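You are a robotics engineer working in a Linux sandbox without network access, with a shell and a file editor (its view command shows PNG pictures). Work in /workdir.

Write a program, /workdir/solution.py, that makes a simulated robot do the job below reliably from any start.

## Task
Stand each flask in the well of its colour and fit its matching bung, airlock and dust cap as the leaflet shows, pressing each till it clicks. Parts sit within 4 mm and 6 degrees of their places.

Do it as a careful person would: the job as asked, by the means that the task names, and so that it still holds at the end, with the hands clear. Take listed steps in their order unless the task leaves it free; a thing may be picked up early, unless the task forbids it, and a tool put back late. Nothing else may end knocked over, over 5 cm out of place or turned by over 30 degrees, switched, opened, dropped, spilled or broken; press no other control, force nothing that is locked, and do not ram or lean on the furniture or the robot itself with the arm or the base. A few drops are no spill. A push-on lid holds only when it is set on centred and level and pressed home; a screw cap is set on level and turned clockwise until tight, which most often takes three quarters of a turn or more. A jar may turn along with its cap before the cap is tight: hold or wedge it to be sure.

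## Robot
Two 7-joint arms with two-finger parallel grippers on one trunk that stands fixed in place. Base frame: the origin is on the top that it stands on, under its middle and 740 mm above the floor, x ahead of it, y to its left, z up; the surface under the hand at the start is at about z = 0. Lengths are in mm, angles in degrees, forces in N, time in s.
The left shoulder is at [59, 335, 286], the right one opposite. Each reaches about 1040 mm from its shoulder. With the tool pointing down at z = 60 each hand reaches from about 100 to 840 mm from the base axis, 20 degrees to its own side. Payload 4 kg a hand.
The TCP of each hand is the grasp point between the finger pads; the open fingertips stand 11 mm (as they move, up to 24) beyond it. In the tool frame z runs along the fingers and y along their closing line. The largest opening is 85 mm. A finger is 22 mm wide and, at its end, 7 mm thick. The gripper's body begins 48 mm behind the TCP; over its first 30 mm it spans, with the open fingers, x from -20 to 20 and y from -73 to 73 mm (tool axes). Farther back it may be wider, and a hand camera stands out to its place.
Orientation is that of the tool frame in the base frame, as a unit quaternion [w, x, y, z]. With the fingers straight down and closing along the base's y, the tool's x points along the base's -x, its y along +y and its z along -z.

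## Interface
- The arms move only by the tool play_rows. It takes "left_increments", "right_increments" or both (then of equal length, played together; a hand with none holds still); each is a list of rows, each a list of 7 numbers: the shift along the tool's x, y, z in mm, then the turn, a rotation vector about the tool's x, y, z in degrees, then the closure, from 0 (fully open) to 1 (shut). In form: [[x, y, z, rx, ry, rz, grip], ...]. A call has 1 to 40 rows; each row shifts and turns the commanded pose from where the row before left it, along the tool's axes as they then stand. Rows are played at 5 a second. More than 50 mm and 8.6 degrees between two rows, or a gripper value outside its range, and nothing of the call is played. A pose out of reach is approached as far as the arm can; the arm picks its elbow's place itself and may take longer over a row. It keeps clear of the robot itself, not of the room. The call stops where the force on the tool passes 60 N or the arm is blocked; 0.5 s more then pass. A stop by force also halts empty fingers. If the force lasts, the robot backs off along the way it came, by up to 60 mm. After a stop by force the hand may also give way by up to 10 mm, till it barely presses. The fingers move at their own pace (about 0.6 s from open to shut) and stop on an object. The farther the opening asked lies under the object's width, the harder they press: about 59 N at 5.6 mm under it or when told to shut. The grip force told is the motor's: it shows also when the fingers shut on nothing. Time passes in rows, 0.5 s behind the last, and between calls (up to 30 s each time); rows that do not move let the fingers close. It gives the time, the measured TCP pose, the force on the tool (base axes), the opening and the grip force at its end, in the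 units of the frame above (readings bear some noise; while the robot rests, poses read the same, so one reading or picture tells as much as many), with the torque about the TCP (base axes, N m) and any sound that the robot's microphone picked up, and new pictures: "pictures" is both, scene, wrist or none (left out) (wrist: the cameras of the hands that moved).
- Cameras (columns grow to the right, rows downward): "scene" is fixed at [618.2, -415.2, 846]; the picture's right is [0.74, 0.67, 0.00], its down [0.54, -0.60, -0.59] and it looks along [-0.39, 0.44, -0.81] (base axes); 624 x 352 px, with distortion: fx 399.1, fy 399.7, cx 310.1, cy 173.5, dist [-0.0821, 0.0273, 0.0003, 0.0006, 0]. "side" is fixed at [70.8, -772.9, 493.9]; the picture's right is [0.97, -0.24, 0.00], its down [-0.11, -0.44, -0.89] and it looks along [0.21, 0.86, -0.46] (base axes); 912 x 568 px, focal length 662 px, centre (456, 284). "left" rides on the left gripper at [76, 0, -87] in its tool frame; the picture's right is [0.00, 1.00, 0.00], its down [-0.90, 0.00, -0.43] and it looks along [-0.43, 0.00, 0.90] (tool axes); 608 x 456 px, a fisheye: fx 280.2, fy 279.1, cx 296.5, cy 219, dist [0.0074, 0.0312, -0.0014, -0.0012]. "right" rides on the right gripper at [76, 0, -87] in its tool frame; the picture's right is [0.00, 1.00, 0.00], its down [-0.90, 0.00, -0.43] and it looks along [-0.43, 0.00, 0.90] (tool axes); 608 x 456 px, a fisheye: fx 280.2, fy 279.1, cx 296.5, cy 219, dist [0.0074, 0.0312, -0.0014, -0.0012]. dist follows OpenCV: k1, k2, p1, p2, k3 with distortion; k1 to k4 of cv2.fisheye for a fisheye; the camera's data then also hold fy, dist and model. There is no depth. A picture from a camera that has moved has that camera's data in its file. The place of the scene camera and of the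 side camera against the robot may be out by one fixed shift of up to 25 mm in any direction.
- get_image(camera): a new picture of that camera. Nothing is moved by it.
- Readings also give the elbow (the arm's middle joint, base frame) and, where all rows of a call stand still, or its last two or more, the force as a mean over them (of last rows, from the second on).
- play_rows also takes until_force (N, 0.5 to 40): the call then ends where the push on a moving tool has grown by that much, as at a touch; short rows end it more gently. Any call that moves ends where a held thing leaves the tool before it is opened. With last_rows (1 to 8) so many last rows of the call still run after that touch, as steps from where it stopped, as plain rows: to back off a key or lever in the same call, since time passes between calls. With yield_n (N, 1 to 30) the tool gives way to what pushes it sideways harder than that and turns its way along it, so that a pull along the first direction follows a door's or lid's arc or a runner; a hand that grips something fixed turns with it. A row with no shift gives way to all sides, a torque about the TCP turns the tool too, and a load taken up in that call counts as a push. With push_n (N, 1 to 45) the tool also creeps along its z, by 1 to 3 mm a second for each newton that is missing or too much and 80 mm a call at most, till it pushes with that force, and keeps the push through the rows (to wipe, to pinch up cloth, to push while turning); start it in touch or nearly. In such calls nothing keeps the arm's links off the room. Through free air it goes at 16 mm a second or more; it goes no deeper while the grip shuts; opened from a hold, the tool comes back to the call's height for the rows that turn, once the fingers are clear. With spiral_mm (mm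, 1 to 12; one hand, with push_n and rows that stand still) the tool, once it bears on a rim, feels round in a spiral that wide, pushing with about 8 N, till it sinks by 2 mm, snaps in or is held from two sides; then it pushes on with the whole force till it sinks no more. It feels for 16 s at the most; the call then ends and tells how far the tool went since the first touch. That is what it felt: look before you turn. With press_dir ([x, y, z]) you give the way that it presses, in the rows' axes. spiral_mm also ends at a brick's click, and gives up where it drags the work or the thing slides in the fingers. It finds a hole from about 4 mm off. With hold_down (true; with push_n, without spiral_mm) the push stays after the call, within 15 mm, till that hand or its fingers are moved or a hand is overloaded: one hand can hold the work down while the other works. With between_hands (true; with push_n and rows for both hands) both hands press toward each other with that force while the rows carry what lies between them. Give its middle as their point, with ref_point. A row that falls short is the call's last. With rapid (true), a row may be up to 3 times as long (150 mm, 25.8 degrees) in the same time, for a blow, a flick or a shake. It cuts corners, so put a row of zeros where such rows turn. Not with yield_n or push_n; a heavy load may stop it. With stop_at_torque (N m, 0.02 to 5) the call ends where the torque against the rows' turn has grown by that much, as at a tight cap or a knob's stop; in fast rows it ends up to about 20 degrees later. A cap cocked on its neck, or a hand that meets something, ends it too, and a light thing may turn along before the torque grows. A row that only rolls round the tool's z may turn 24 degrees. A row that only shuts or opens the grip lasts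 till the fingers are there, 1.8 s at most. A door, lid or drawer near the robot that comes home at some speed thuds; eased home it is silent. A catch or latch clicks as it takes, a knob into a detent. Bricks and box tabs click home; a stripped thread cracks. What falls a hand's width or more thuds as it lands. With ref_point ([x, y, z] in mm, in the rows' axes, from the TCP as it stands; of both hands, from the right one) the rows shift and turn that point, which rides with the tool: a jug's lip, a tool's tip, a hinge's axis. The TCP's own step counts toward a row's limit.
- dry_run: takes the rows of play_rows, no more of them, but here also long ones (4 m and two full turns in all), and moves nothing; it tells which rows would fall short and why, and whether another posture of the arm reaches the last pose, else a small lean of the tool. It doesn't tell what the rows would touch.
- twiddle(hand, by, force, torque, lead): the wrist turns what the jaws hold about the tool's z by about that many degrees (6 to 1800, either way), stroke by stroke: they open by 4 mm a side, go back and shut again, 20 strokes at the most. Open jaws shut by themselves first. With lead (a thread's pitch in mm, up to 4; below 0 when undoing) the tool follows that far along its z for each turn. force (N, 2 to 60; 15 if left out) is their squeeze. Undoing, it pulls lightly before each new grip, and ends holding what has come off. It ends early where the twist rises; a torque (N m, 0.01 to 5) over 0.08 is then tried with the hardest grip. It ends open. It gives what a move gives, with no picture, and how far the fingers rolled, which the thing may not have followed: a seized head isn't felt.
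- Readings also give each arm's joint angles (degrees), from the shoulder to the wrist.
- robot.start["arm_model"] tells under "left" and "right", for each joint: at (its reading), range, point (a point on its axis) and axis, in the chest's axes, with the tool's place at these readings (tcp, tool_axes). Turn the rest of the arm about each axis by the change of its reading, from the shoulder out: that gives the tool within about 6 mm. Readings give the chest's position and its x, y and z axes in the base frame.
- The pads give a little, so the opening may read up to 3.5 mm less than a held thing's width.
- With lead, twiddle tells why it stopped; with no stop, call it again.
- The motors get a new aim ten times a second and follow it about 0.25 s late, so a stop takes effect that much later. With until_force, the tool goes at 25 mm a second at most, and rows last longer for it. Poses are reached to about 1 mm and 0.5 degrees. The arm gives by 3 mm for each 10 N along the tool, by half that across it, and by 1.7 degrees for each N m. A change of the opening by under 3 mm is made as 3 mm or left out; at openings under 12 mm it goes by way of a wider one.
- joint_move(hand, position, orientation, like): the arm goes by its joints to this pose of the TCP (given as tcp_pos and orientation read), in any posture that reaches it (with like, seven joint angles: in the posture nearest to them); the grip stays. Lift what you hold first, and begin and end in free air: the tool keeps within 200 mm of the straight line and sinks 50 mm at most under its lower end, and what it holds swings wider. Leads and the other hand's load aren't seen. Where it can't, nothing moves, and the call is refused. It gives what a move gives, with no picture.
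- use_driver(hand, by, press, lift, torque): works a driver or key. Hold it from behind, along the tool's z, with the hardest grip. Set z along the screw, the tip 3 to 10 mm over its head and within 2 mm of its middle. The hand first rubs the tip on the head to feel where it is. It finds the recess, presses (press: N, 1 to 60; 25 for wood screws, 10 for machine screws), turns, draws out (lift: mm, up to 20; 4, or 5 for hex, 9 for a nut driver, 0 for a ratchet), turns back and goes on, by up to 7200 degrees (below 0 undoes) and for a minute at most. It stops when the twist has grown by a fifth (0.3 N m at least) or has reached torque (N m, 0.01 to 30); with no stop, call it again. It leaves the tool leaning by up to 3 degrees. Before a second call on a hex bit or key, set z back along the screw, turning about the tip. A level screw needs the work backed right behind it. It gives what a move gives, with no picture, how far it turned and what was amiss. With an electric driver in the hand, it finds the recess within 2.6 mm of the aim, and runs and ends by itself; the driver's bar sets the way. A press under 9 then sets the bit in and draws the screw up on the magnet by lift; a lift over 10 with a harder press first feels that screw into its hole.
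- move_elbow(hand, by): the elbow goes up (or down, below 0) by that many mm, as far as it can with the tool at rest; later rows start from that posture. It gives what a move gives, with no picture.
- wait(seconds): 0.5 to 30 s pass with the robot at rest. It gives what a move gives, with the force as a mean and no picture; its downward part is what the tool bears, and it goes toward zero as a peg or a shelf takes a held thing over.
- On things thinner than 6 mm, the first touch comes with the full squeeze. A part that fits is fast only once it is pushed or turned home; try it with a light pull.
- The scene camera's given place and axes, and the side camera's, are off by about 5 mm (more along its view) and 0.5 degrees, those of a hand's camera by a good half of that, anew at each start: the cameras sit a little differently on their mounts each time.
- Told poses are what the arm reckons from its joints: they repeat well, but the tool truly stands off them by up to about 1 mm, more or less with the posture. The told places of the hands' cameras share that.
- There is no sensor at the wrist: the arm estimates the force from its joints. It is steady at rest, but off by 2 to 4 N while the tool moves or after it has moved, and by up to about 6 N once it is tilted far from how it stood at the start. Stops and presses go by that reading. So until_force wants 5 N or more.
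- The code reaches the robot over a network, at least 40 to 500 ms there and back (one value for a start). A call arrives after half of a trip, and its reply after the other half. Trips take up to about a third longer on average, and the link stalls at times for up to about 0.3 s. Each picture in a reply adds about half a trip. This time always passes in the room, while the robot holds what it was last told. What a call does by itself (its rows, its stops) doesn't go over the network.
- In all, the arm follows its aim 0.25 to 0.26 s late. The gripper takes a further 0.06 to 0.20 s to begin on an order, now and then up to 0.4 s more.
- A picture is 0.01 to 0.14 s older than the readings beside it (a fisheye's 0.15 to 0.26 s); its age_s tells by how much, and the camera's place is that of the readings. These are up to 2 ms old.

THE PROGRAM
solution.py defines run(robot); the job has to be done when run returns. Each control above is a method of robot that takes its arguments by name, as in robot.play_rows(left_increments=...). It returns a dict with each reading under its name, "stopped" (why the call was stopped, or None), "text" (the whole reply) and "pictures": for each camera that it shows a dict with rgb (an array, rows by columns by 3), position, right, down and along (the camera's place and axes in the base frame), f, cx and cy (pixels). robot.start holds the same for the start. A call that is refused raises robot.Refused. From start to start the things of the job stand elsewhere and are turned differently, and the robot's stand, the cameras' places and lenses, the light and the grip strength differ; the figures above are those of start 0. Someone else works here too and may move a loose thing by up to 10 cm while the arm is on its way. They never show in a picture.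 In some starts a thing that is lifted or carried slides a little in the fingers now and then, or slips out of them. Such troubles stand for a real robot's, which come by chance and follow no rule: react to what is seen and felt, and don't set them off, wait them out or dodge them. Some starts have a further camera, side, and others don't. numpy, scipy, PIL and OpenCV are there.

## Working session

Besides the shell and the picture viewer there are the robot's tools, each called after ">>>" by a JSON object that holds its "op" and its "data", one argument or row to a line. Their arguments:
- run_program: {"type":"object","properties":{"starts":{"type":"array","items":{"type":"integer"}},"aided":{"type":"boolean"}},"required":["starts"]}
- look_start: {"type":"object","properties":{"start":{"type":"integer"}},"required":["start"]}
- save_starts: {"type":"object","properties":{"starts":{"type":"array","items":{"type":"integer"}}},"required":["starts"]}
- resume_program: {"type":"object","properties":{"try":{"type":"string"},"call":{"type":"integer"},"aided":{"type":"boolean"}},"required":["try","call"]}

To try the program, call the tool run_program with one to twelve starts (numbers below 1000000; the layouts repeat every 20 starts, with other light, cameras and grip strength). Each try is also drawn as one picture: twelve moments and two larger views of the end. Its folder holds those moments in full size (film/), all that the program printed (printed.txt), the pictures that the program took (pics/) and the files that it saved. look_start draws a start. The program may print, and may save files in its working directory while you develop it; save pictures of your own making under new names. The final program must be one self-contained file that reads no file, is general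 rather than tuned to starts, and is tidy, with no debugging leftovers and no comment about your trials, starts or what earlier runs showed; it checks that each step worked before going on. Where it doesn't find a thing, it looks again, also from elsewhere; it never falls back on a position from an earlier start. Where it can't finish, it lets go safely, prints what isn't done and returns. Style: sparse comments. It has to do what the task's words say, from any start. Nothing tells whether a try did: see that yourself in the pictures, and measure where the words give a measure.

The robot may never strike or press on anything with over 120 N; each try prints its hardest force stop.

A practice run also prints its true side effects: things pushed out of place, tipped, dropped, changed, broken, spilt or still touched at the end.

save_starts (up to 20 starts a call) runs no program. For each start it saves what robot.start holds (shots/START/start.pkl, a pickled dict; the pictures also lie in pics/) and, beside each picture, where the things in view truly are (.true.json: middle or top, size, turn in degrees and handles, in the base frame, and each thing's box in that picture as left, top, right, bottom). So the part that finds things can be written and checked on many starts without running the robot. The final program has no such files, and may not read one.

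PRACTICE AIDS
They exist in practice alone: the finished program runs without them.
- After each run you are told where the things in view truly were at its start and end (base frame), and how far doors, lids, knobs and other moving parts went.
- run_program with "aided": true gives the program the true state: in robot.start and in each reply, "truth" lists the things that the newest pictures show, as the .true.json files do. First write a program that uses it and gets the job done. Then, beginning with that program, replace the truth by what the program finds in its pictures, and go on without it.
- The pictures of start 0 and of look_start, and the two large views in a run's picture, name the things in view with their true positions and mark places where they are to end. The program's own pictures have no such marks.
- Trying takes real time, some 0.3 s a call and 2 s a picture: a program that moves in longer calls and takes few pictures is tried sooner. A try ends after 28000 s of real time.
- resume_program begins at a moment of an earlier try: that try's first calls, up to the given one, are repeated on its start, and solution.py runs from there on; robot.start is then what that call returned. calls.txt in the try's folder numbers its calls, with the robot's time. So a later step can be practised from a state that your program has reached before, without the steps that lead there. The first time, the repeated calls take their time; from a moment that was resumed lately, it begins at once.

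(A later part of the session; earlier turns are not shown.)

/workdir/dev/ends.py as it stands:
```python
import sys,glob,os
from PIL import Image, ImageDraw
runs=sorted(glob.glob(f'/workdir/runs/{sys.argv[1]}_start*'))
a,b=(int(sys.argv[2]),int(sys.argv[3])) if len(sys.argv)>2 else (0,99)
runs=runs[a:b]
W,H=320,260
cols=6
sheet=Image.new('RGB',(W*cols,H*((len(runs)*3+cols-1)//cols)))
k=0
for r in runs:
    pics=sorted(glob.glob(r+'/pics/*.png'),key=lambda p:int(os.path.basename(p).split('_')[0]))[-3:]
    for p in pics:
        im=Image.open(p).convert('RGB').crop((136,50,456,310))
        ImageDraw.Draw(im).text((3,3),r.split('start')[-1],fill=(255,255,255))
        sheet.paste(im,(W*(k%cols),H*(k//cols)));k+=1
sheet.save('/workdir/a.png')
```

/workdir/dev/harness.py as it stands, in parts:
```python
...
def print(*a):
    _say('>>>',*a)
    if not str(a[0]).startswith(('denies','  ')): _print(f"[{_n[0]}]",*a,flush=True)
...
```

View /workdir/a.png

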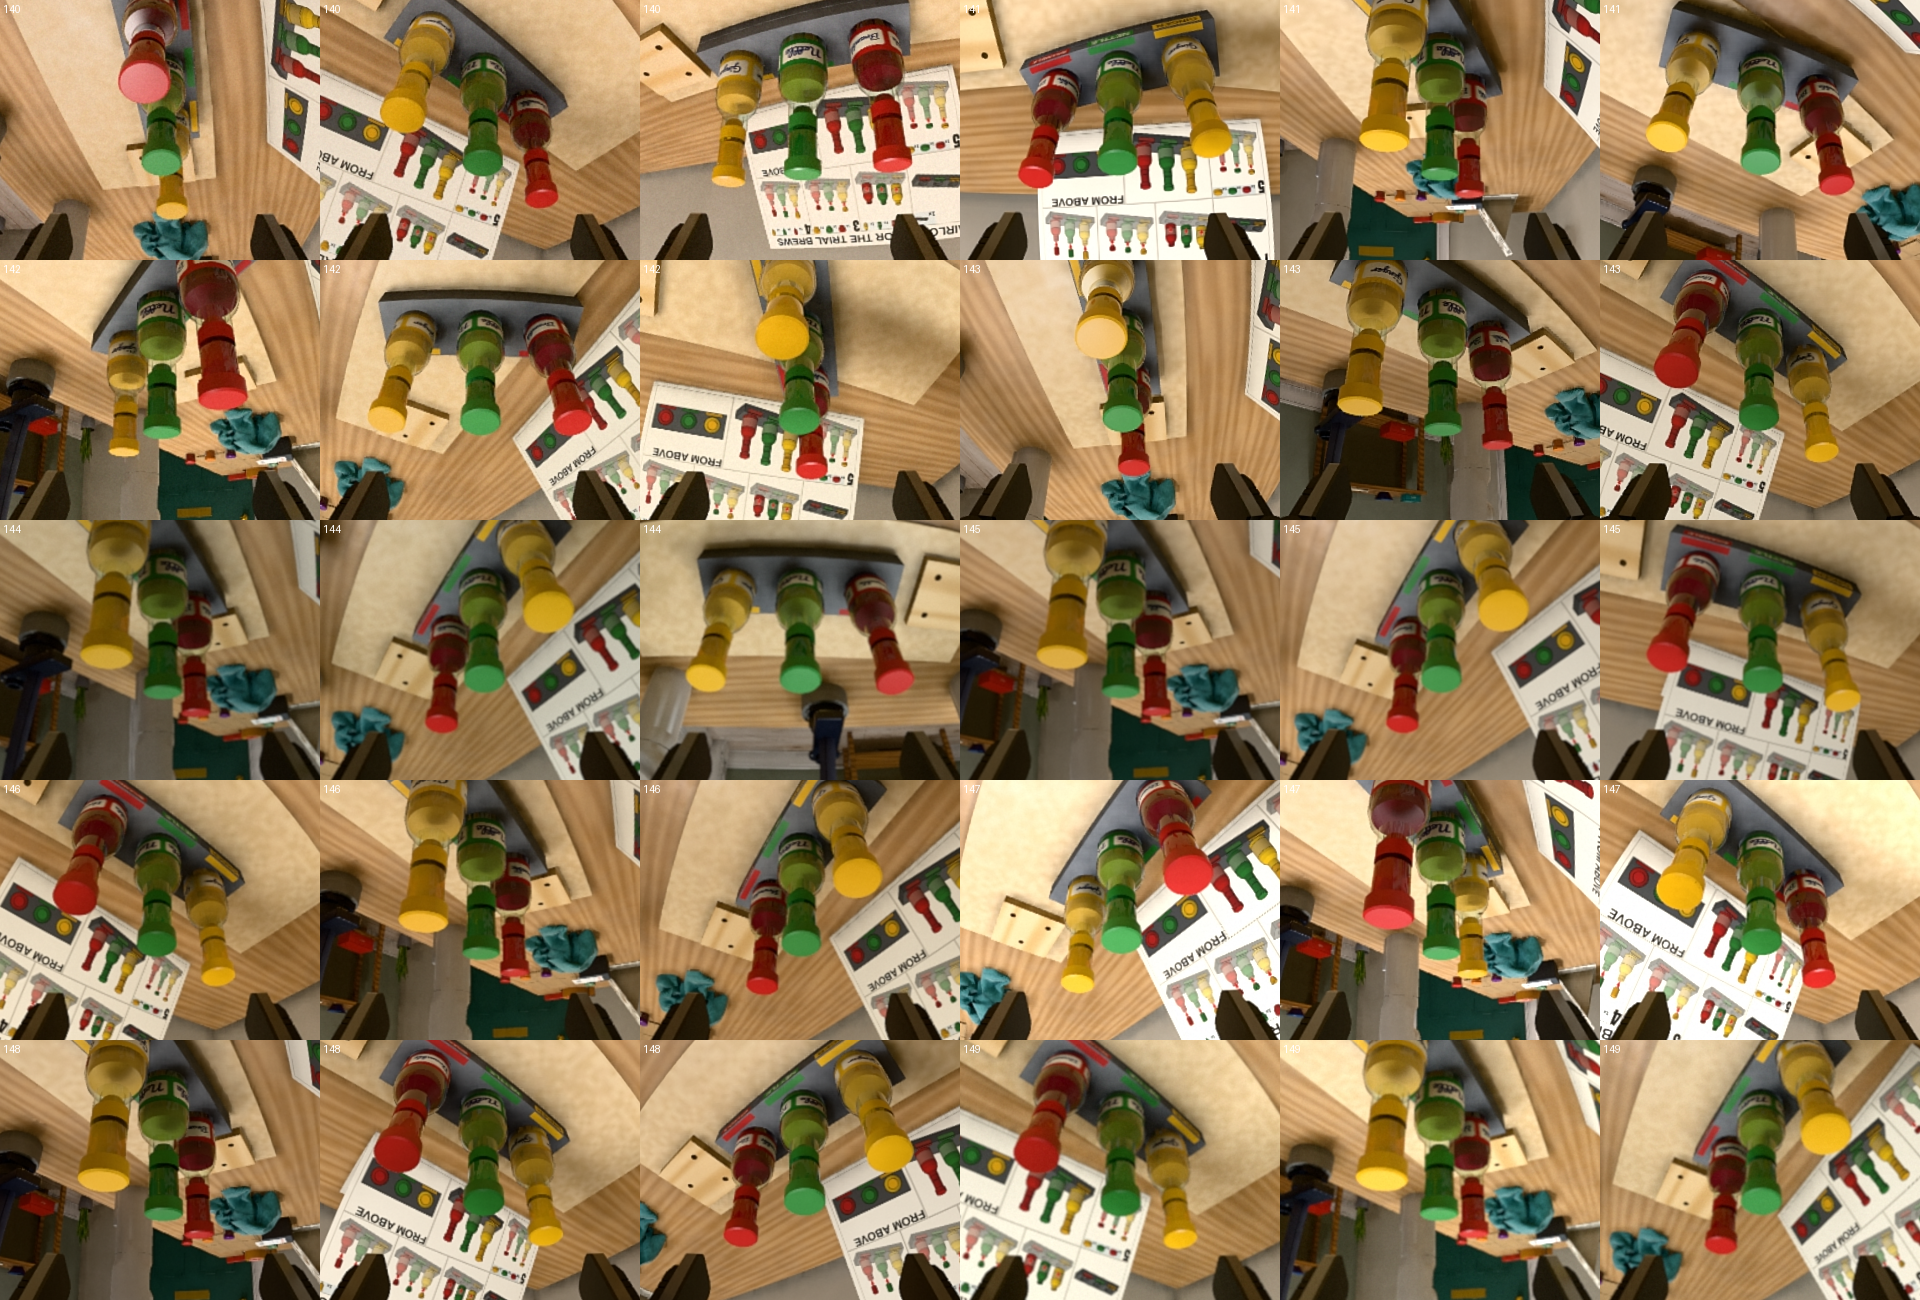

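>>> {"op": "run_program", "data": {
  "starts": [150,151,152,153,154,155,156,157,158,159]
}}

```text
start 150: the program ran to its end; ended at 1446 s after 727 calls; force stops 0; side effects: none; picture: runs/042_start150/film.png
truly, at the start (base frame, mm): slate flask stand middle [340.0, 10.0, 27.0], turned -90.0 degrees; ginger flask middle [254.0, 399.0, 27.0], turned -6.0 degrees; nettle flask middle [238.0, 3.0, 70.0], turned -175.0 degrees; bramble flask middle [363.0, 230.0, 70.0], turned -26.0 degrees; rubber bung middle [124.0, -151.0, 14.0], turned 148.0 degrees; airlock middle [429.0, -133.0, 24.0], turned 65.0 degrees; dust cap middle [207.0, -155.0, 16.0], turned -114.0 degrees; rubber bung middle [240.0, 140.0, 23.0], turned -157.0 degrees; airlock middle [367.0, -414.0, 15.0], turned -90.0 degrees; dust cap middle [191.0, -229.0, 16.0], turned 119.0 degrees; rubber bung middle [190.0, 77.0, 23.0], turned 34.0 degrees; airlock middle [422.0, -225.0, 24.0], turned -21.0 degrees; dust cap middle [103.0, -17.0, 7.0], turned 136.0 degrees; airlock leaflet middle [613.0, -55.0, 133.0], turned -92.0 degrees; airlock parts board middle [305.0, 10.0, 13.0], turned -90.0 degrees
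truly, at the end (base frame, mm): slate flask stand middle [341.0, 10.0, 27.0], turned -90.0 degrees; ginger flask middle [342.0, 98.0, 88.0], turned 130.0 degrees; nettle flask middle [341.0, 10.0, 88.0], turned -171.0 degrees; bramble flask middle [342.0, -78.0, 88.0], turned -30.0 degrees; rubber bung middle [342.0, 98.0, 151.0], turned 178.0 degrees; airlock middle [342.0, 98.0, 178.0], turned 56.0 degrees; dust cap middle [342.0, 98.0, 206.0], turned -63.0 degrees; rubber bung middle [341.0, 10.0, 151.0], turned 168.0 degrees; airlock middle [341.0, 10.0, 178.0], turned -159.0 degrees; dust cap middle [341.0, 10.0, 206.0], turned 134.0 degrees; rubber bung middle [342.0, -78.0, 151.0], turned -10.0 degrees; airlock middle [342.0, -78.0, 178.0], turned -17.0 degrees; dust cap middle [342.0, -78.0, 206.0], turned -177.0 degrees
the green bung is not where it was; looking again
All parts are fitted.

start 151: the program ran to its end; ended at 1967 s after 873 calls; force stops 0; side effects: none; picture: runs/042_start151/film.png
truly, at the start (base frame, mm): slate flask stand middle [340.0, 110.0, 27.0], turned -90.0 degrees; ginger flask middle [340.0, 407.0, 70.0], turned -161.0 degrees; nettle flask middle [231.0, 359.0, 70.0], turned 3.0 degrees; bramble flask middle [321.0, 313.0, 70.0], turned -50.0 degrees; rubber bung middle [68.0, 76.0, 14.0], turned 73.0 degrees; airlock middle [437.0, 230.0, 24.0], turned 0.0 degrees; dust cap middle [207.0, -59.0, 16.0], turned -27.0 degrees; rubber bung middle [243.0, 231.0, 23.0], turned 2.0 degrees; airlock middle [188.0, -154.0, 24.0], turned 142.0 degrees; dust cap middle [285.0, -205.0, 15.0], turned -1.0 degrees; rubber bung middle [177.0, 119.0, 23.0], turned 76.0 degrees; airlock middle [361.0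, -316.0, 15.0], turned -99.0 degrees; dust cap middle [108.0, 10.0, 7.0], turned 128.0 degrees; airlock leaflet middle [608.0, 57.0, 133.0], turned -87.0 degrees; airlock parts board middle [305.0, 110.0, 13.0], turned -90.0 degrees
truly, at the end (base frame, mm): slate flask stand middle [341.0, 110.0, 27.0], turned -90.0 degrees; ginger flask middle [341.0, 198.0, 88.0], turned 162.0 degrees; nettle flask middle [341.0, 110.0, 88.0], turned -81.0 degrees; bramble flask middle [341.0, 22.0, 88.0], turned -99.0 degrees; rubber bung middle [341.0, 198.0, 151.0], turned 66.0 degrees; airlock middle [341.0, 198.0, 178.0], turned 81.0 degrees; dust cap middle [341.0, 198.0, 206.0], turned 8.0 degrees; rubber bung middle [341.0, 110.0, 151.0], turned -24.0 degrees; airlock middle [341.0, 110.0, 178.0], turned -129.0 degrees; dust cap middle [341.0, 110.0, 206.0], turned 117.0 degrees; rubber bung middle [341.0, 22.0, 151.0], turned 28.0 degrees; airlock middle [341.0, 22.0, 178.0], turned -126.0 degrees; dust cap middle [341.0, 22.0, 206.0], turned 79.0 degrees
All parts are fitted.

start 152: the program ran to its end; ended at 1352 s after 738 calls; force stops 0; side effects: none; picture: runs/042_start152/film.png
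truly, at the start (base frame, mm): slate flask stand middle [340.0, 10.0, 27.0], turned -90.0 degrees; ginger flask middle [309.0, 308.0, 70.0], turned 14.0 degrees; nettle flask middle [225.0, 210.0, 70.0], turned -90.0 degrees; bramble flask middle [426.0, 202.0, 70.0], turned 109.0 degrees; rubber bung middle [135.0, -22.0, 14.0], turned 65.0 degrees; airlock middle [502.0, -147.0, 15.0], turned -158.0 degrees; dust cap middle [138.0, -147.0, 7.0], turned 155.0 degrees; rubber bung middle [194.0, 111.0, 23.0], turned 151.0 degrees; airlock middle [210.0, -249.0, 24.0], turned 171.0 degrees; dust cap middle [165.0, -239.0, 13.0], turned 70.0 degrees; rubber bung middle [208.0, 333.0, 14.0], turned -157.0 degrees; airlock middle [407.0, -235.0, 24.0], turned 175.0 degrees; dust cap middle [260.0, -123.0, 16.0], turned -99.0 degrees; airlock leaflet middle [621.0, -72.0, 133.0], turned -96.0 degrees; airlock parts board middle [305.0, 10.0, 13.0], turned -90.0 degrees; teal t-shirt middle [308.0, -539.0, 35.0], its own corners (two of the hem, then the upper outer ends) [[333.0, -599.0, 1.0], [286.0, -548.0, 1.0], [319.0, -433.0, 1.0], [348.0, -515.0, 1.0]], the middle of its top edge [330.0, -523.0, 77.0], 17% lying open
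truly, at the end (base frame, mm): slate flask stand middle [341.0, 10.0, 27.0], turned -90.0 degrees; ginger flask middle [342.0, 99.0, 88.0], turned 1.0 degrees; nettle flask middle [342.0, 11.0, 88.0], turned -127.0 degrees; bramble flask middle [341.0, -79.0, 88.0], turned 80.0 degrees; rubber bung middle [342.0, 99.0, 151.0], turned 27.0 degrees; airlock middle [342.0, 99.0, 178.0], turned 124.0 degrees; dust cap middle [342.0, 99.0, 206.0], turned -160.0 degrees; rubber bung middle [342.0, 11.0, 151.0], turned 129.0 degrees; airlock middle [342.0, 11.0, 178.0], turned 114.0 degrees; dust cap middle [342.0, 11.0, 206.0], turned 27.0 degrees; rubber bung middle [341.0, -79.0, 151.0], turned -105.0 degrees; airlock middle [341.0, -79.0, 178.0], turned 123.0 degrees; dust cap middle [341.0, -79.0, 206.0], turned -63.0 degrees
All parts are fitted.

start 153: the program ran to its end; ended at 1219 s after 732 calls; force stops 0; side effects: none; picture: runs/042_start153/film.png
truly, at the start (base frame, mm): slate flask stand middle [340.0, 10.0, 27.0], turned -90.0 degrees; ginger flask middle [287.0, 312.0, 70.0], turned 45.0 degrees; nettle flask middle [93.0, 144.0, 27.0], turned -94.0 degrees; bramble flask middle [392.0, 226.0, 70.0], turned 119.0 degrees; rubber bung middle [114.0, -106.0, 14.0], turned -130.0 degrees; airlock middle [430.0, -77.0, 24.0], turned 117.0 degrees; dust cap middle [169.0, -172.0, 14.0], turned 19.0 degrees; rubber bung middle [412.0, 300.0, 23.0], turned 177.0 degrees; airlock middle [247.0, -368.0, 15.0], turned 70.0 degrees; dust cap middle [217.0, -240.0, 16.0], turned -90.0 degrees; rubber bung middle [208.0, 39.0, 23.0], turned 12.0 degrees; airlock middle [423.0, -282.0, 24.0], turned -110.0 degrees; dust cap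 middle [235.0, -34.0, 16.0], turned 50.0 degrees; airlock leaflet middle [623.0, 82.0, 133.0], turned -90.0 degrees; airlock parts board middle [305.0, 10.0, 13.0], turned -90.0 degrees; teal t-shirt middle [308.0, -539.0, 35.0], its own corners (two of the hem, then the upper outer ends) [[333.0, -599.0, 1.0], [286.0, -548.0, 1.0], [319.0, -433.0, 1.0], [348.0, -515.0, 1.0]], the middle of its top edge [330.0, -523.0, 77.0], 17% lying open
truly, at the end (base frame, mm): slate flask stand middle [341.0, 10.0, 27.0], turned -90.0 degrees; ginger flask middle [341.0, 98.0, 88.0], turned 28.0 degrees; nettle flask middle [342.0, 9.0, 88.0], turned 97.0 degrees; bramble flask middle [341.0, -78.0, 88.0], turned 65.0 degrees; rubber bung middle [341.0, 98.0, 151.0], turned -51.0 degrees; airlock middle [341.0, 98.0, 178.0], turned -33.0 degrees; dust cap middle [341.0, 98.0, 206.0], turned 94.0 degrees; rubber bung middle [342.0, 9.0, 151.0], turned 148.0 degrees; airlock middle [342.0, 9.0, 178.0], turned -57.0 degrees; dust cap middle [342.0, 9.0, 206.0], turned -77.0 degrees; rubber bung middle [341.0, -78.0, 151.0], turned 30.0 degrees; airlock middle [341.0, -78.0, 178.0], turned 131.0 degrees; dust cap middle [341.0, -78.0, 206.0], turned 49.0 degrees
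the fingers missed the green dust cap; looking again
All parts are fitted.

start 154: the program ran to its end; ended at 1378 s after 774 calls; force stops 0; side effects: none; picture: runs/042_start154/film.png
truly, at the start (base frame, mm): slate flask stand middle [297.0, -34.0, 27.0], turned -90.0 degrees; ginger flask middle [264.0, 368.0, 27.0], turned 8.0 degrees; nettle flask middle [45.0, 136.0, 27.0], turned 86.0 degrees; bramble flask middle [349.0, 163.0, 70.0], turned -113.0 degrees; rubber bung middle [81.0, -107.0, 14.0], turned 135.0 degrees; airlock middle [365.0, -232.0, 24.0], turned -29.0 degrees; dust cap middle [205.0, -164.0, 16.0], turned -177.0 degrees; rubber bung middle [204.0, 100.0, 23.0], turned -146.0 degrees; airlock middle [204.0, -265.0, 24.0], turned 170.0 degrees; dust cap middle [233.0, -343.0, 16.0], turned -6.0 degrees; rubber bung middle [216.0, 6.0, 23.0], turned 56.0 degrees; airlock middle [376.0, -320.0, 24.0], turned -23.0 degrees; dust cap middle [31.0, -201.0, 7.0], turned 126.0 degrees; airlock leaflet middle [520.0, -122.0, 133.0], turned -93.0 degrees; teal t-shirt middle [258.0, -589.0, 35.0], its own corners (two of the hem, then the upper outer ends) [[283.0, -649.0, 1.0], [236.0, -598.0, 1.0], [269.0, -483.0, 1.0], [298.0, -565.0, 1.0]], the middle of its top edge [280.0, -573.0, 77.0], 17% lying open; airlock parts board middle [262.0, -34.0, 13.0], turned -90.0 degrees
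truly, at the end (base frame, mm): slate flask stand middle [298.0, -34.0, 27.0], turned -90.0 degrees; ginger flask middle [299.0, 55.0, 88.0], turned 82.0 degrees; nettle flask middle [298.0, -34.0, 88.0], turned -157.0 degrees; bramble flask middle [298.0, -122.0, 88.0], turned -112.0 degrees; rubber bung middle [299.0, 55.0, 151.0], turned 59.0 degrees; airlock middle [299.0, 55.0, 178.0], turned -40.0 degrees; dust cap middle [299.0, 55.0, 206.0], turned -156.0 degrees; rubber bung middle [298.0, -34.0, 151.0], turned -149.0 degrees; airlock middle [298.0, -34.0, 178.0], turned 4.0 degrees; dust cap middle [298.0, -34.0, 206.0], turned -23.0 degrees; rubber bung middle [298.0, -122.0, 151.0], turned 30.0 degrees; airlock middle [298.0, -122.0, 178.0], turned -60.0 degrees; dust cap middle [298.0, -122.0, 206.0], turned 174.0 degrees
All parts are fitted.

start 155: the program ran to its end; ended at 1382 s after 776 calls; force stops 0; side effects: none; picture: runs/042_start155/film.png
truly, at the start (base frame, mm): slate flask stand middle [340.0, 10.0, 27.0], turned -90.0 degrees; ginger flask middle [356.0, 306.0, 70.0], turned -67.0 degrees; nettle flask middle [189.0, 290.0, 70.0], turned 70.0 degrees; bramble flask middle [523.0, 207.0, 27.0], turned 97.0 degrees; rubber bung middle [130.0, -56.0, 14.0], turned -166.0 degrees; airlock middle [520.0, -125.0, 15.0], turned 27.0 degrees; dust cap middle [252.0, -28.0, 16.0], turned 19.0 degrees; rubber bung middle [305.0, 214.0, 23.0], turned -88.0 degrees; airlock middle [530.0, -201.0, 15.0], turned 35.0 degrees; dust cap middle [240.0, -239.0, 16.0], turned 82.0 degrees; rubber bung middle [223.0, 113.0, 23.0], turned -135.0 degrees; airlock middle [313.0, -381.0, 15.0], turned 80.0 degrees;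 dust cap middle [82.0, -151.0, 7.0], turned -91.0 degrees; airlock parts board middle [305.0, 10.0, 13.0], turned -90.0 degrees; teal t-shirt middle [308.0, -539.0, 35.0], its own corners (two of the hem, then the upper outer ends) [[333.0, -599.0, 1.0], [286.0, -548.0, 1.0], [319.0, -433.0, 1.0], [348.0, -515.0, 1.0]], the middle of its top edge [330.0, -523.0, 77.0], 17% lying open; airlock leaflet middle [638.0, -29.0, 133.0], turned -89.0 degrees
truly, at the end (base frame, mm): slate flask stand middle [341.0, 9.0, 27.0], turned -90.0 degrees; ginger flask middle [341.0, 97.0, 88.0], turned -110.0 degrees; nettle flask middle [340.0, 10.0, 88.0], turned 116.0 degrees; bramble flask middle [341.0, -79.0, 88.0], turned -69.0 degrees; rubber bung middle [341.0, 97.0, 151.0], turned -136.0 degrees; airlock middle [341.0, 97.0, 178.0], turned -98.0 degrees; dust cap middle [341.0, 97.0, 206.0], turned 18.0 degrees; rubber bung middle [340.0, 10.0, 151.0], turned -68.0 degrees; airlock middle [341.0, 10.0, 178.0], turned 155.0 degrees; dust cap middle [341.0, 10.0, 206.0], turned 135.0 degrees; rubber bung middle [341.0, -79.0, 151.0], turned -164.0 degrees; airlock middle [341.0, -79.0, 178.0], turned 76.0 degrees; dust cap middle [341.0, -79.0, 206.0], turned -19.0 degrees
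the green airlock left the fingers; looking again
the fingers missed the green dust cap; looking again
All parts are fitted.

start 156: the program ran to its end; ended at 1386 s after 720 calls; force stops 0; side effects: none; picture: runs/042_start156/film.png
truly, at the start (base frame, mm): slate flask stand middle [347.0, 10.0, 27.0], turned -86.0 degrees; ginger flask middle [189.0, 302.0, 70.0], turned -11.0 degrees; nettle flask middle [187.0, 198.0, 70.0], turned 83.0 degrees; bramble flask middle [389.0, 217.0, 70.0], turned 98.0 degrees; rubber bung middle [240.0, -111.0, 23.0], turned 128.0 degrees; airlock middle [422.0, 53.0, 24.0], turned 129.0 degrees; dust cap middle [208.0, -189.0, 16.0], turned -167.0 degrees; rubber bung middle [356.0, 303.0, 23.0], turned 79.0 degrees; airlock middle [245.0, -308.0, 24.0], turned -112.0 degrees; dust cap middle [372.0, -303.0, 15.0], turned 159.0 degrees; rubber bung middle [187.0, 10.0, 23.0], turned 3.0 degrees; airlock middle [447.0, -270.0, 24.0], turned -11.0 degrees; dust cap middle [95.0, -103.0, 7.0], turned -154.0 degrees; airlock leaflet middle [606.0, -86.0, 133.0], turned -95.0 degrees; airlock parts board middle [312.0, 8.0, 13.0], turned -86.0 degrees; teal t-shirt middle [309.0, -539.0, 35.0], its own corners (two of the hem, then the upper outer ends) [[333.0, -599.0, 1.0], [286.0, -548.0, 1.0], [320.0, -433.0, 1.0], [348.0, -514.0, 1.0]], the middle of its top edge [330.0, -523.0, 77.0], 17% lying open
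truly, at the end (base frame, mm): slate flask stand middle [348.0, 10.0, 27.0], turned -86.0 degrees; ginger flask middle [343.0, 99.0, 88.0], turned 27.0 degrees; nettle flask middle [349.0, 10.0, 88.0], turned 30.0 degrees; bramble flask middle [353.0, -77.0, 88.0], turned 83.0 degrees; rubber bung middle [343.0, 99.0, 151.0], turned 161.0 degrees; airlock middle [343.0, 99.0, 178.0], turned 93.0 degrees; dust cap middle [343.0, 99.0, 206.0], turned 117.0 degrees; rubber bung middle [349.0, 10.0, 151.0], turned 40.0 degrees; airlock middle [349.0, 10.0, 178.0], turned 30.0 degrees; dust cap middle [349.0, 10.0, 206.0], turned -48.0 degrees; rubber bung middle [353.0, -77.0, 151.0], turned -18.0 degrees; airlock middle [353.0, -77.0, 178.0], turned -55.0 degrees; dust cap middle [353.0, -77.0, 206.0], turned -79.0 degrees
All parts are fitted.

start 157: the program ran to its end; ended at 1427 s after 790 calls; force stops 0; side effects: none; picture: runs/042_start157/film.png
truly, at the start (base frame, mm): slate flask stand middle [350.0, 13.0, 27.0], turned -89.0 degrees; ginger flask middle [214.0, 183.0, 70.0], turned 13.0 degrees; nettle flask middle [211.0, 276.0, 70.0], turned -133.0 degrees; bramble flask middle [422.0, 213.0, 70.0], turned 30.0 degrees; rubber bung middle [206.0, -45.0, 23.0], turned 103.0 degrees; airlock middle [392.0, -144.0, 24.0], turned 74.0 degrees; dust cap middle [116.0, -173.0, 7.0], turned -121.0 degrees; rubber bung middle [234.0, 112.0, 23.0], turned -89.0 degrees; airlock middle [384.0, -371.0, 15.0], turned 94.0 degrees; dust cap middle [179.0, -227.0, 13.0], turned 107.0 degrees; rubber bung middle [398.0, 349.0, 15.0], turned -2.0 degrees; airlock middle [280.0, -328.0, 15.0], turned 174.0 degrees; dust cap middle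 [107.0, -68.0, 7.0], turned -138.0 degrees; airlock leaflet middle [616.0, -58.0, 133.0], turned -90.0 degrees; airlock parts board middle [315.0, 13.0, 13.0], turned -89.0 degrees; teal t-shirt middle [308.0, -539.0, 35.0], its own corners (two of the hem, then the upper outer ends) [[333.0, -599.0, 1.0], [286.0, -548.0, 1.0], [319.0, -433.0, 1.0], [348.0, -515.0, 1.0]], the middle of its top edge [330.0, -523.0, 77.0], 17% lying open
truly, at the end (base frame, mm): slate flask stand middle [351.0, 13.0, 27.0], turned -90.0 degrees; ginger flask middle [351.0, 100.0, 88.0], turned -5.0 degrees; nettle flask middle [351.0, 13.0, 88.0], turned 178.0 degrees; bramble flask middle [352.0, -75.0, 88.0], turned 27.0 degrees; rubber bung middle [351.0, 100.0, 151.0], turned 109.0 degrees; airlock middle [351.0, 100.0, 178.0], turned 72.0 degrees; dust cap middle [351.0, 100.0, 206.0], turned -71.0 degrees; rubber bung middle [351.0, 13.0, 151.0], turned -54.0 degrees; airlock middle [351.0, 13.0, 178.0], turned 95.0 degrees; dust cap middle [351.0, 13.0, 206.0], turned 137.0 degrees; rubber bung middle [352.0, -75.0, 151.0], turned 165.0 degrees; airlock middle [352.0, -75.0, 178.0], turned -33.0 degrees; dust cap middle [352.0, -75.0, 206.0], turned -100.0 degrees
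the fingers missed the yellow bung; looking again
All parts are fitted.

start 158: the program ran to its end; ended at 1350 s after 714 calls; force stops 0; side effects: none; picture: runs/042_start158/film.png
truly, at the start (base frame, mm): slate flask stand middle [340.0, 10.0, 27.0], turned -90.0 degrees; ginger flask middle [397.0, 400.0, 28.0], turned -5.0 degrees; nettle flask middle [108.0, 78.0, 27.0], turned -78.0 degrees; bramble flask middle [360.0, 210.0, 70.0], turned -90.0 degrees; rubber bung middle [127.0, -55.0, 14.0], turned -61.0 degrees; airlock middle [434.0, -8.0, 24.0], turned 115.0 degrees; dust cap middle [222.0, -181.0, 16.0], turned 175.0 degrees; rubber bung middle [316.0, 296.0, 23.0], turned -97.0 degrees; airlock middle [375.0, -427.0, 15.0], turned -75.0 degrees; dust cap middle [440.0, -249.0, 14.0], turned 34.0 degrees; rubber bung middle [191.0, 291.0, 23.0], turned -19.0 degrees; airlock middle [198.0, -229.0, 24.0], turned 140.0 degrees; dust cap middle [248.0, -85.0, 16.0], turned 119.0 degrees; airlock leaflet middle [612.0, 39.0, 133.0], turned -98.0 degrees; teal t-shirt middle [308.0, -539.0, 35.0], its own corners (two of the hem, then the upper outer ends) [[333.0, -599.0, 1.0], [286.0, -548.0, 1.0], [319.0, -433.0, 1.0], [348.0, -515.0, 1.0]], the middle of its top edge [330.0, -523.0, 77.0], 17% lying open; airlock parts board middle [305.0, 10.0, 13.0], turned -90.0 degrees
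truly, at the end (base frame, mm): slate flask stand middle [341.0, 10.0, 27.0], turned -90.0 degrees; ginger flask middle [341.0, 97.0, 88.0], turned -146.0 degrees; nettle flask middle [341.0, 10.0, 88.0], turned -7.0 degrees; bramble flask middle [340.0, -79.0, 88.0], turned -96.0 degrees; rubber bung middle [341.0, 97.0, 151.0], turned -2.0 degrees; airlock middle [341.0, 97.0, 178.0], turned 71.0 degrees; dust cap middle [341.0, 97.0, 206.0], turned -171.0 degrees; rubber bung middle [341.0, 10.0, 151.0], turned -79.0 degrees; airlock middle [341.0, 10.0, 178.0], turned 63.0 degrees; dust cap middle [341.0, 10.0, 206.0], turned 58.0 degrees; rubber bung middle [340.0, -79.0, 151.0], turned -32.0 degrees; airlock middle [340.0, -79.0, 178.0], turned -12.0 degrees; dust cap middle [340.0, -79.0, 206.0], turned 169.0 degrees
All parts are fitted.

start 159: the program ran to its end; ended at 1735 s after 856 calls; force stops 0; side effects: none; picture: runs/042_start159/film.png
truly, at the start (base frame, mm): slate flask stand middle [345.0, 121.0, 27.0], turned -91.0 degrees; ginger flask middle [254.0, 415.0, 70.0], turned -97.0 degrees; nettle flask middle [223.0, 240.0, 70.0], turned 60.0 degrees; bramble flask middle [403.0, 324.0, 70.0], turned -35.0 degrees; rubber bung middle [208.0, 68.0, 23.0], turned -101.0 degrees; airlock middle [354.0, -36.0, 37.0], turned -170.0 degrees; dust cap middle [220.0, -57.0, 16.0], turned -91.0 degrees; rubber bung middle [303.0, 325.0, 23.0], turned 100.0 degrees; airlock middle [428.0, -138.0, 24.0], turned 178.0 degrees; dust cap middle [227.0, 151.0, 16.0], turned 162.0 degrees; rubber bung middle [189.0, 320.0, 23.0], turned -24.0 degrees; airlock middle [353.0, -225.0, 15.0], turned -95.0 degrees; dust cap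 middle [106.0, 60.0, 7.0], turned 29.0 degrees; airlock parts board middle [310.0, 121.0, 13.0], turned -91.0 degrees; airlock leaflet middle [607.0, 62.0, 133.0], turned -93.0 degrees
truly, at the end (base frame, mm): slate flask stand middle [346.0, 122.0, 27.0], turned -91.0 degrees; ginger flask middle [348.0, 211.0, 88.0], turned -161.0 degrees; nettle flask middle [347.0, 123.0, 88.0], turned 35.0 degrees; bramble flask middle [345.0, 35.0, 88.0], turned -53.0 degrees; rubber bung middle [348.0, 211.0, 151.0], turned -92.0 degrees; airlock middle [348.0, 211.0, 178.0], turned -149.0 degrees; dust cap middle [348.0, 211.0, 206.0], turned -47.0 degrees; rubber bung middle [347.0, 123.0, 151.0], turned 70.0 degrees; airlock middle [347.0, 123.0, 178.0], turned -93.0 degrees; dust cap middle [347.0, 123.0, 206.0], turned 132.0 degrees; rubber bung middle [345.0, 35.0, 151.0], turned -75.0 degrees; airlock middle [345.0, 35.0, 178.0], turned 45.0 degrees; dust cap middle [345.0, 35.0, 206.0], turned -45.0 degrees
All parts are fitted.
```

```bash
cd /workdir && python3 dev/ends.py 042 && cmp solution.py runs/042_start159/solution.py && cmp solution.py runs/041_start140/solution.py && echo same
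```

```text
same
```

View /workdir/a.png

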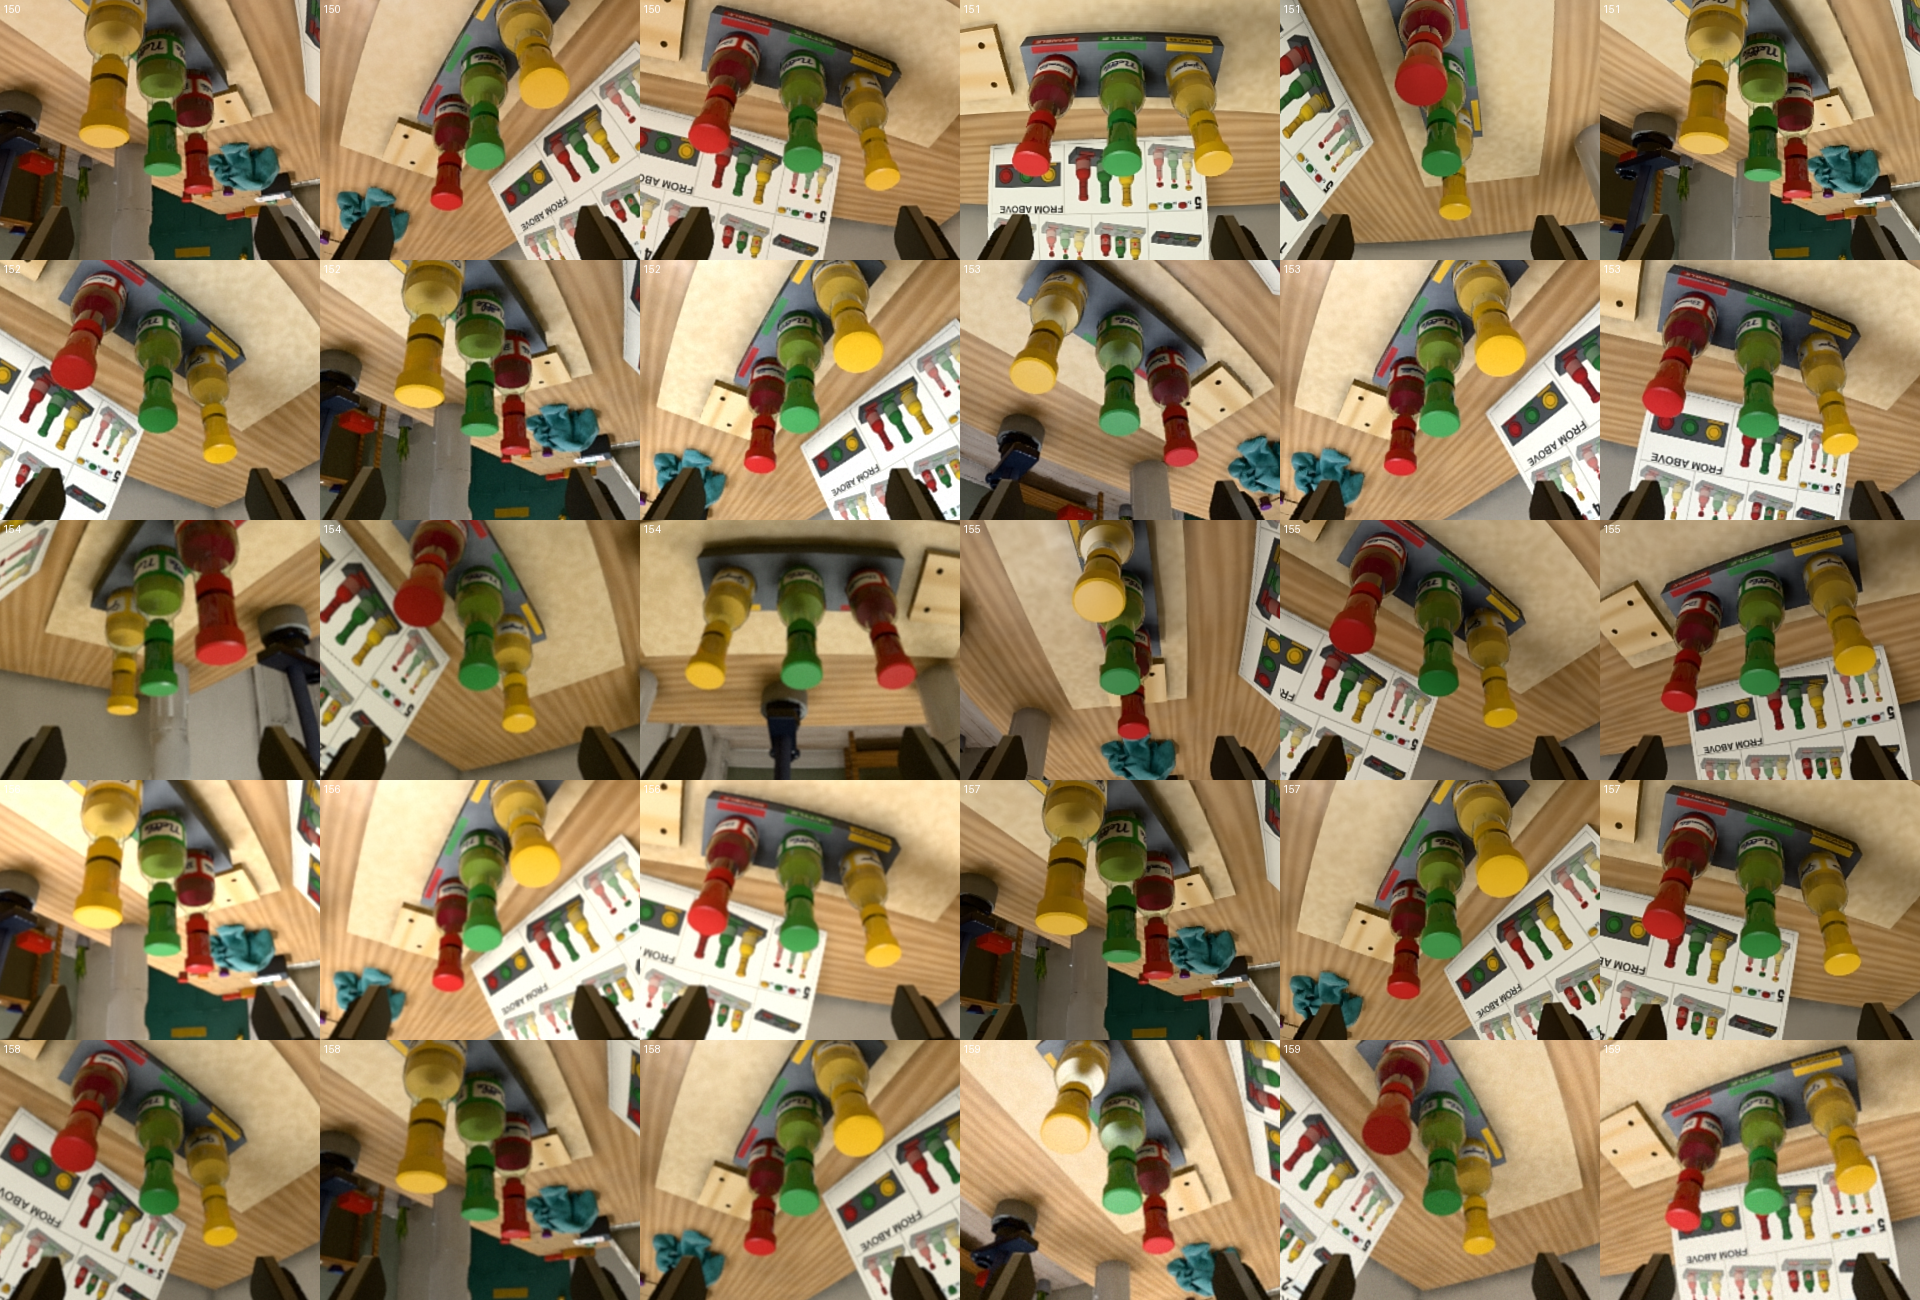

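```bash
cd /workdir && sed -n 1,20p solution.py && sed -n 382,500p solution.py && python3 -m pyflakes solution.py 2>&1 | head
```

```text
"""Stands three flasks in their wells and fits each with its bung, airlock and dust cap.

Lengths are in mm, forces in N; angles are in degrees unless a name says otherwise.
"""
import collections
import contextlib
import functools
import itertools
from dataclasses import dataclass, replace

import cv2
import numpy as np
from scipy import ndimage, optimize
from scipy.spatial.transform import Rotation

UP = np.array([0.0, 0.0, 1.0])


# ---------------------------------------------------------------- geometry

# ---------------------------------------------------------------- the things of the job

COLOURS = ("yellow", "green", "red")
BOARD_TOP, RACK_TOP, STAND_TOP = 9.0, 26.0, 45.0
WELL_PITCH, WELL_RADIUS, MARK_OFFSET, MARK_HALF = 88.0, 29.6, -38.0, np.array([31.0, 5.0])
BOARD_HALF, STAND_HALF = np.array([310.0, 130.0]), np.array([135.0, 45.0])
LEAFLET_HALF_WIDTH, LEAFLET_RUN, LEAFLET_HEIGHT = 210.0, 140.0, 265.0


@dataclass(frozen=True, eq=False)
class Kind:
    """A round part. Heights run along its axis from the end that goes in; discs are (radius, from, to)."""
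    name: str
    length: float
    middle: float
    body: tuple      # discs that bound it
    painted: tuple   # discs that show its colour
    grips: tuple     # discs that the fingers may take
    rims: tuple      # circles (radius, height) that show as edges
    flanks: tuple    # pairs of circles between which its side shows as an edge
    rests: tuple     # (tilt, height of its middle) in which it lies still
    seat: float      # z of its lower end when fitted
    entry: float     # how deep it goes in

    @property
    def extent(self):
        return max(np.hypot(radius, end - self.middle) for radius, *ends in self.painted for end in ends)

    def hang(self, rise):
        """How far its lowest point lies under its middle when the axis has this z."""
        return np.max([radius * np.sqrt(np.maximum(1 - rise ** 2, 0)) + (self.middle - end) * rise
                       for radius, *ends in self.body for end in ends], axis=0)


FLASK = Kind(
    "flask", length=122, middle=45, seat=27, entry=18, rests=((0, 45), (92, 28)),
    body=((29.2, 0, 78), (26.5, 78, 92), (21, 92, 103), (16, 103, 122)),
    painted=((25.3, 4, 84.5), (29.3, 27, 67.5)), grips=((16, 103, 122), (29, 6, 72)),
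    rims=((24.8, 84.5), (29.3, 67.5), (29.3, 60), (29.3, 34.5), (29.3, 27), (25.5, 4), (16, 122), (11, 122)),
    flanks=(((29, 2), (29, 27)), ((29.3, 27), (29.3, 67.5)), ((26, 70), (24.8, 84.5)), ((26, 5), (26, 27)),
            ((26, 88), (16, 103)), ((16, 103), (16, 122))))
BUNG = Kind(
    "bung", length=27, middle=15, seat=137, entry=12, rests=((0, 15), (63, 14.7), (90, 15.5), (180, 12)),
    body=((9.5, 0, 3), (11, 3, 12), (15.5, 12, 27)), painted=((10.5, 0, 12), (15.5, 12, 27)), grips=((15.5, 12, 27),),
    rims=((15.5, 27), (5, 27), (15.5, 12), (9.5, 0), (5, 0)), flanks=(((15.5, 12), (15.5, 27)), ((11, 3), (11, 12))))
AIRLOCK = Kind(
    "airlock", length=60, middle=37, seat=148, entry=16, rests=((90, 15), (180, 23)),
    body=((4.5, 0, 16), (15, 18, 60)), painted=((4.5, 0, 16), (10.5, 16, 21), (12.5, 18.5, 21), (14.6, 21, 60)),
    grips=((15, 21, 60), (4.5, 0, 16)), rims=((14.6, 60), (14.6, 21), (10, 16), (3.5, 0)), flanks=(((14.6, 21), (14.6, 60)), ((4.5, 2), (4.5, 16))))
CAP = Kind(
    "dust cap", length=14, middle=7, seat=199, entry=9, rests=((0, 7), (90, 18.5), (180, 7)),
    body=((18.5, 0, 14),), painted=((18.5, 0, 12.5), (17, 12.5, 14)), grips=((18.5, 0, 14),),
    rims=((17, 14), (18.5, 12.5), (18.5, 0), (15.5, 0)), flanks=(((18.5, 0), (18.5, 12.5)),))
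KINDS = (FLASK, BUNG, AIRLOCK, CAP)


@dataclass(frozen=True, eq=False)
class Part:
    kind: Kind
    colour: str
    centre: np.ndarray
    axis: np.ndarray

    key = property(lambda self: (self.kind, self.colour))

    def __str__(self):
        return f"{self.colour} {self.kind.name}"

    def at(self, height):
        """The point of its axis at this height over its lower end."""
        return self.centre + np.multiply.outer(np.asarray(height) - self.kind.middle, self.axis)

    def moved(self, position, rot):
        return replace(self, centre=position + rot @ self.centre, axis=rot @ self.axis)

    def seen_from(self, position, rot):
        return self.moved(-position @ rot, rot.T)

    def reversed(self):
        return replace(self, axis=-self.axis)

    def solids(self, shrink=0.0):
        return [Cylinder(self.at(low), self.at(high), radius - shrink) for radius, low, high in self.kind.body]

    def balls(self):
        """Balls that cover it."""
        return np.array([(*self.at(height), 1.15 * radius) for radius, low, high in self.kind.body
                         for height in np.linspace(low, high, int((high - low) / radius) + 2)])

    def skin(self):
        """Points all over its surface."""
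        ring = heading(np.arange(0, 360, 22.5)) @ frame_along(self.axis).T
        return np.vstack([self.at(height) + radius * ring for radius, low, high in self.kind.body
                          for height in np.linspace(low, high, int((high - low) / 12) + 2)])


@dataclass(frozen=True)
class Spot:
    """Where something lies on the table."""
    x: float
    y: float
    yaw: float

    rot = property(lambda self: turn(2, self.yaw))

    def point(self, local):
        return np.asarray(local, float) @ self.rot.T + [self.x, self.y, 0]

    def local(self, points):
        return (points - [self.x, self.y, 0]) @ self.rot

    def box(self, centre, half):
        return Box(self.point(centre), half, self.rot)


# ---------------------------------------------------------------- pictures

BOARD_COLOUR = np.array([0.80, 0.70, 0.555])
python3.13: No module named pyflakes
```

```bash
cd /workdir && python3 - <<'E'
import ast,re,collections
src=open('solution.py').read()
tree=ast.parse(src)
names=[]
for n in ast.walk(tree):
    if isinstance(n,(ast.FunctionDef,ast.ClassDef)): names.append(n.name)
for n in tree.body:
    if isinstance(n,ast.Assign):
        for t in n.targets:
            names+= [x.id for x in ast.walk(t) if isinstance(x,ast.Name)]
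    if isinstance(n,(ast.Import,ast.ImportFrom)):
        names+=[a.asname or a.name for a in n.names]
c=collections.Counter(re.findall(r'\w+',src))
print('unused:',[n for n in set(names) if c[n]<2 and not n.startswith('__')])
E
cat runs/042_start153/printed.txt; ls runs/042_start153/pics | wc -l; ls runs/042_start153/pics | head -8; cat runs/042_start153/pics/$(ls runs/042_start153/pics | grep json | sed -n 30p); echo; tail -3 runs/042_start153/calls.txt; awk '{print $4,$5,$6,$7}' runs/042_start155/calls.txt | sort | uniq -c
```

```text
unused: ['WELL_RADIUS']
the fingers missed the green dust cap; looking again
All parts are fitted.
272
000_left.json
000_left.png
000_right.json
000_right.png
000_scene.json
000_scene.png
000_side.json
000_side.png
{"position": [453.7, -276.5, 157.1], "right": [-0.867, -0.4982, -0.0011], "down": [-0.04, 0.0673, 0.9969], "along": [-0.4967, 0.8644, -0.0782], "f": 280.2, "cx": 296.5, "cy": 219.0, "fy": 279.1, "dist": [0.0074, 0.0312, -0.0014, -0.0012], "model": "fisheye", "age_s": 0.189}
729 1210.2 s joint_move
730 1213.3 s joint_move
731 1218.7 s joint_move
    139 get_image   
    190 joint_move   
    442 play_rows   
```

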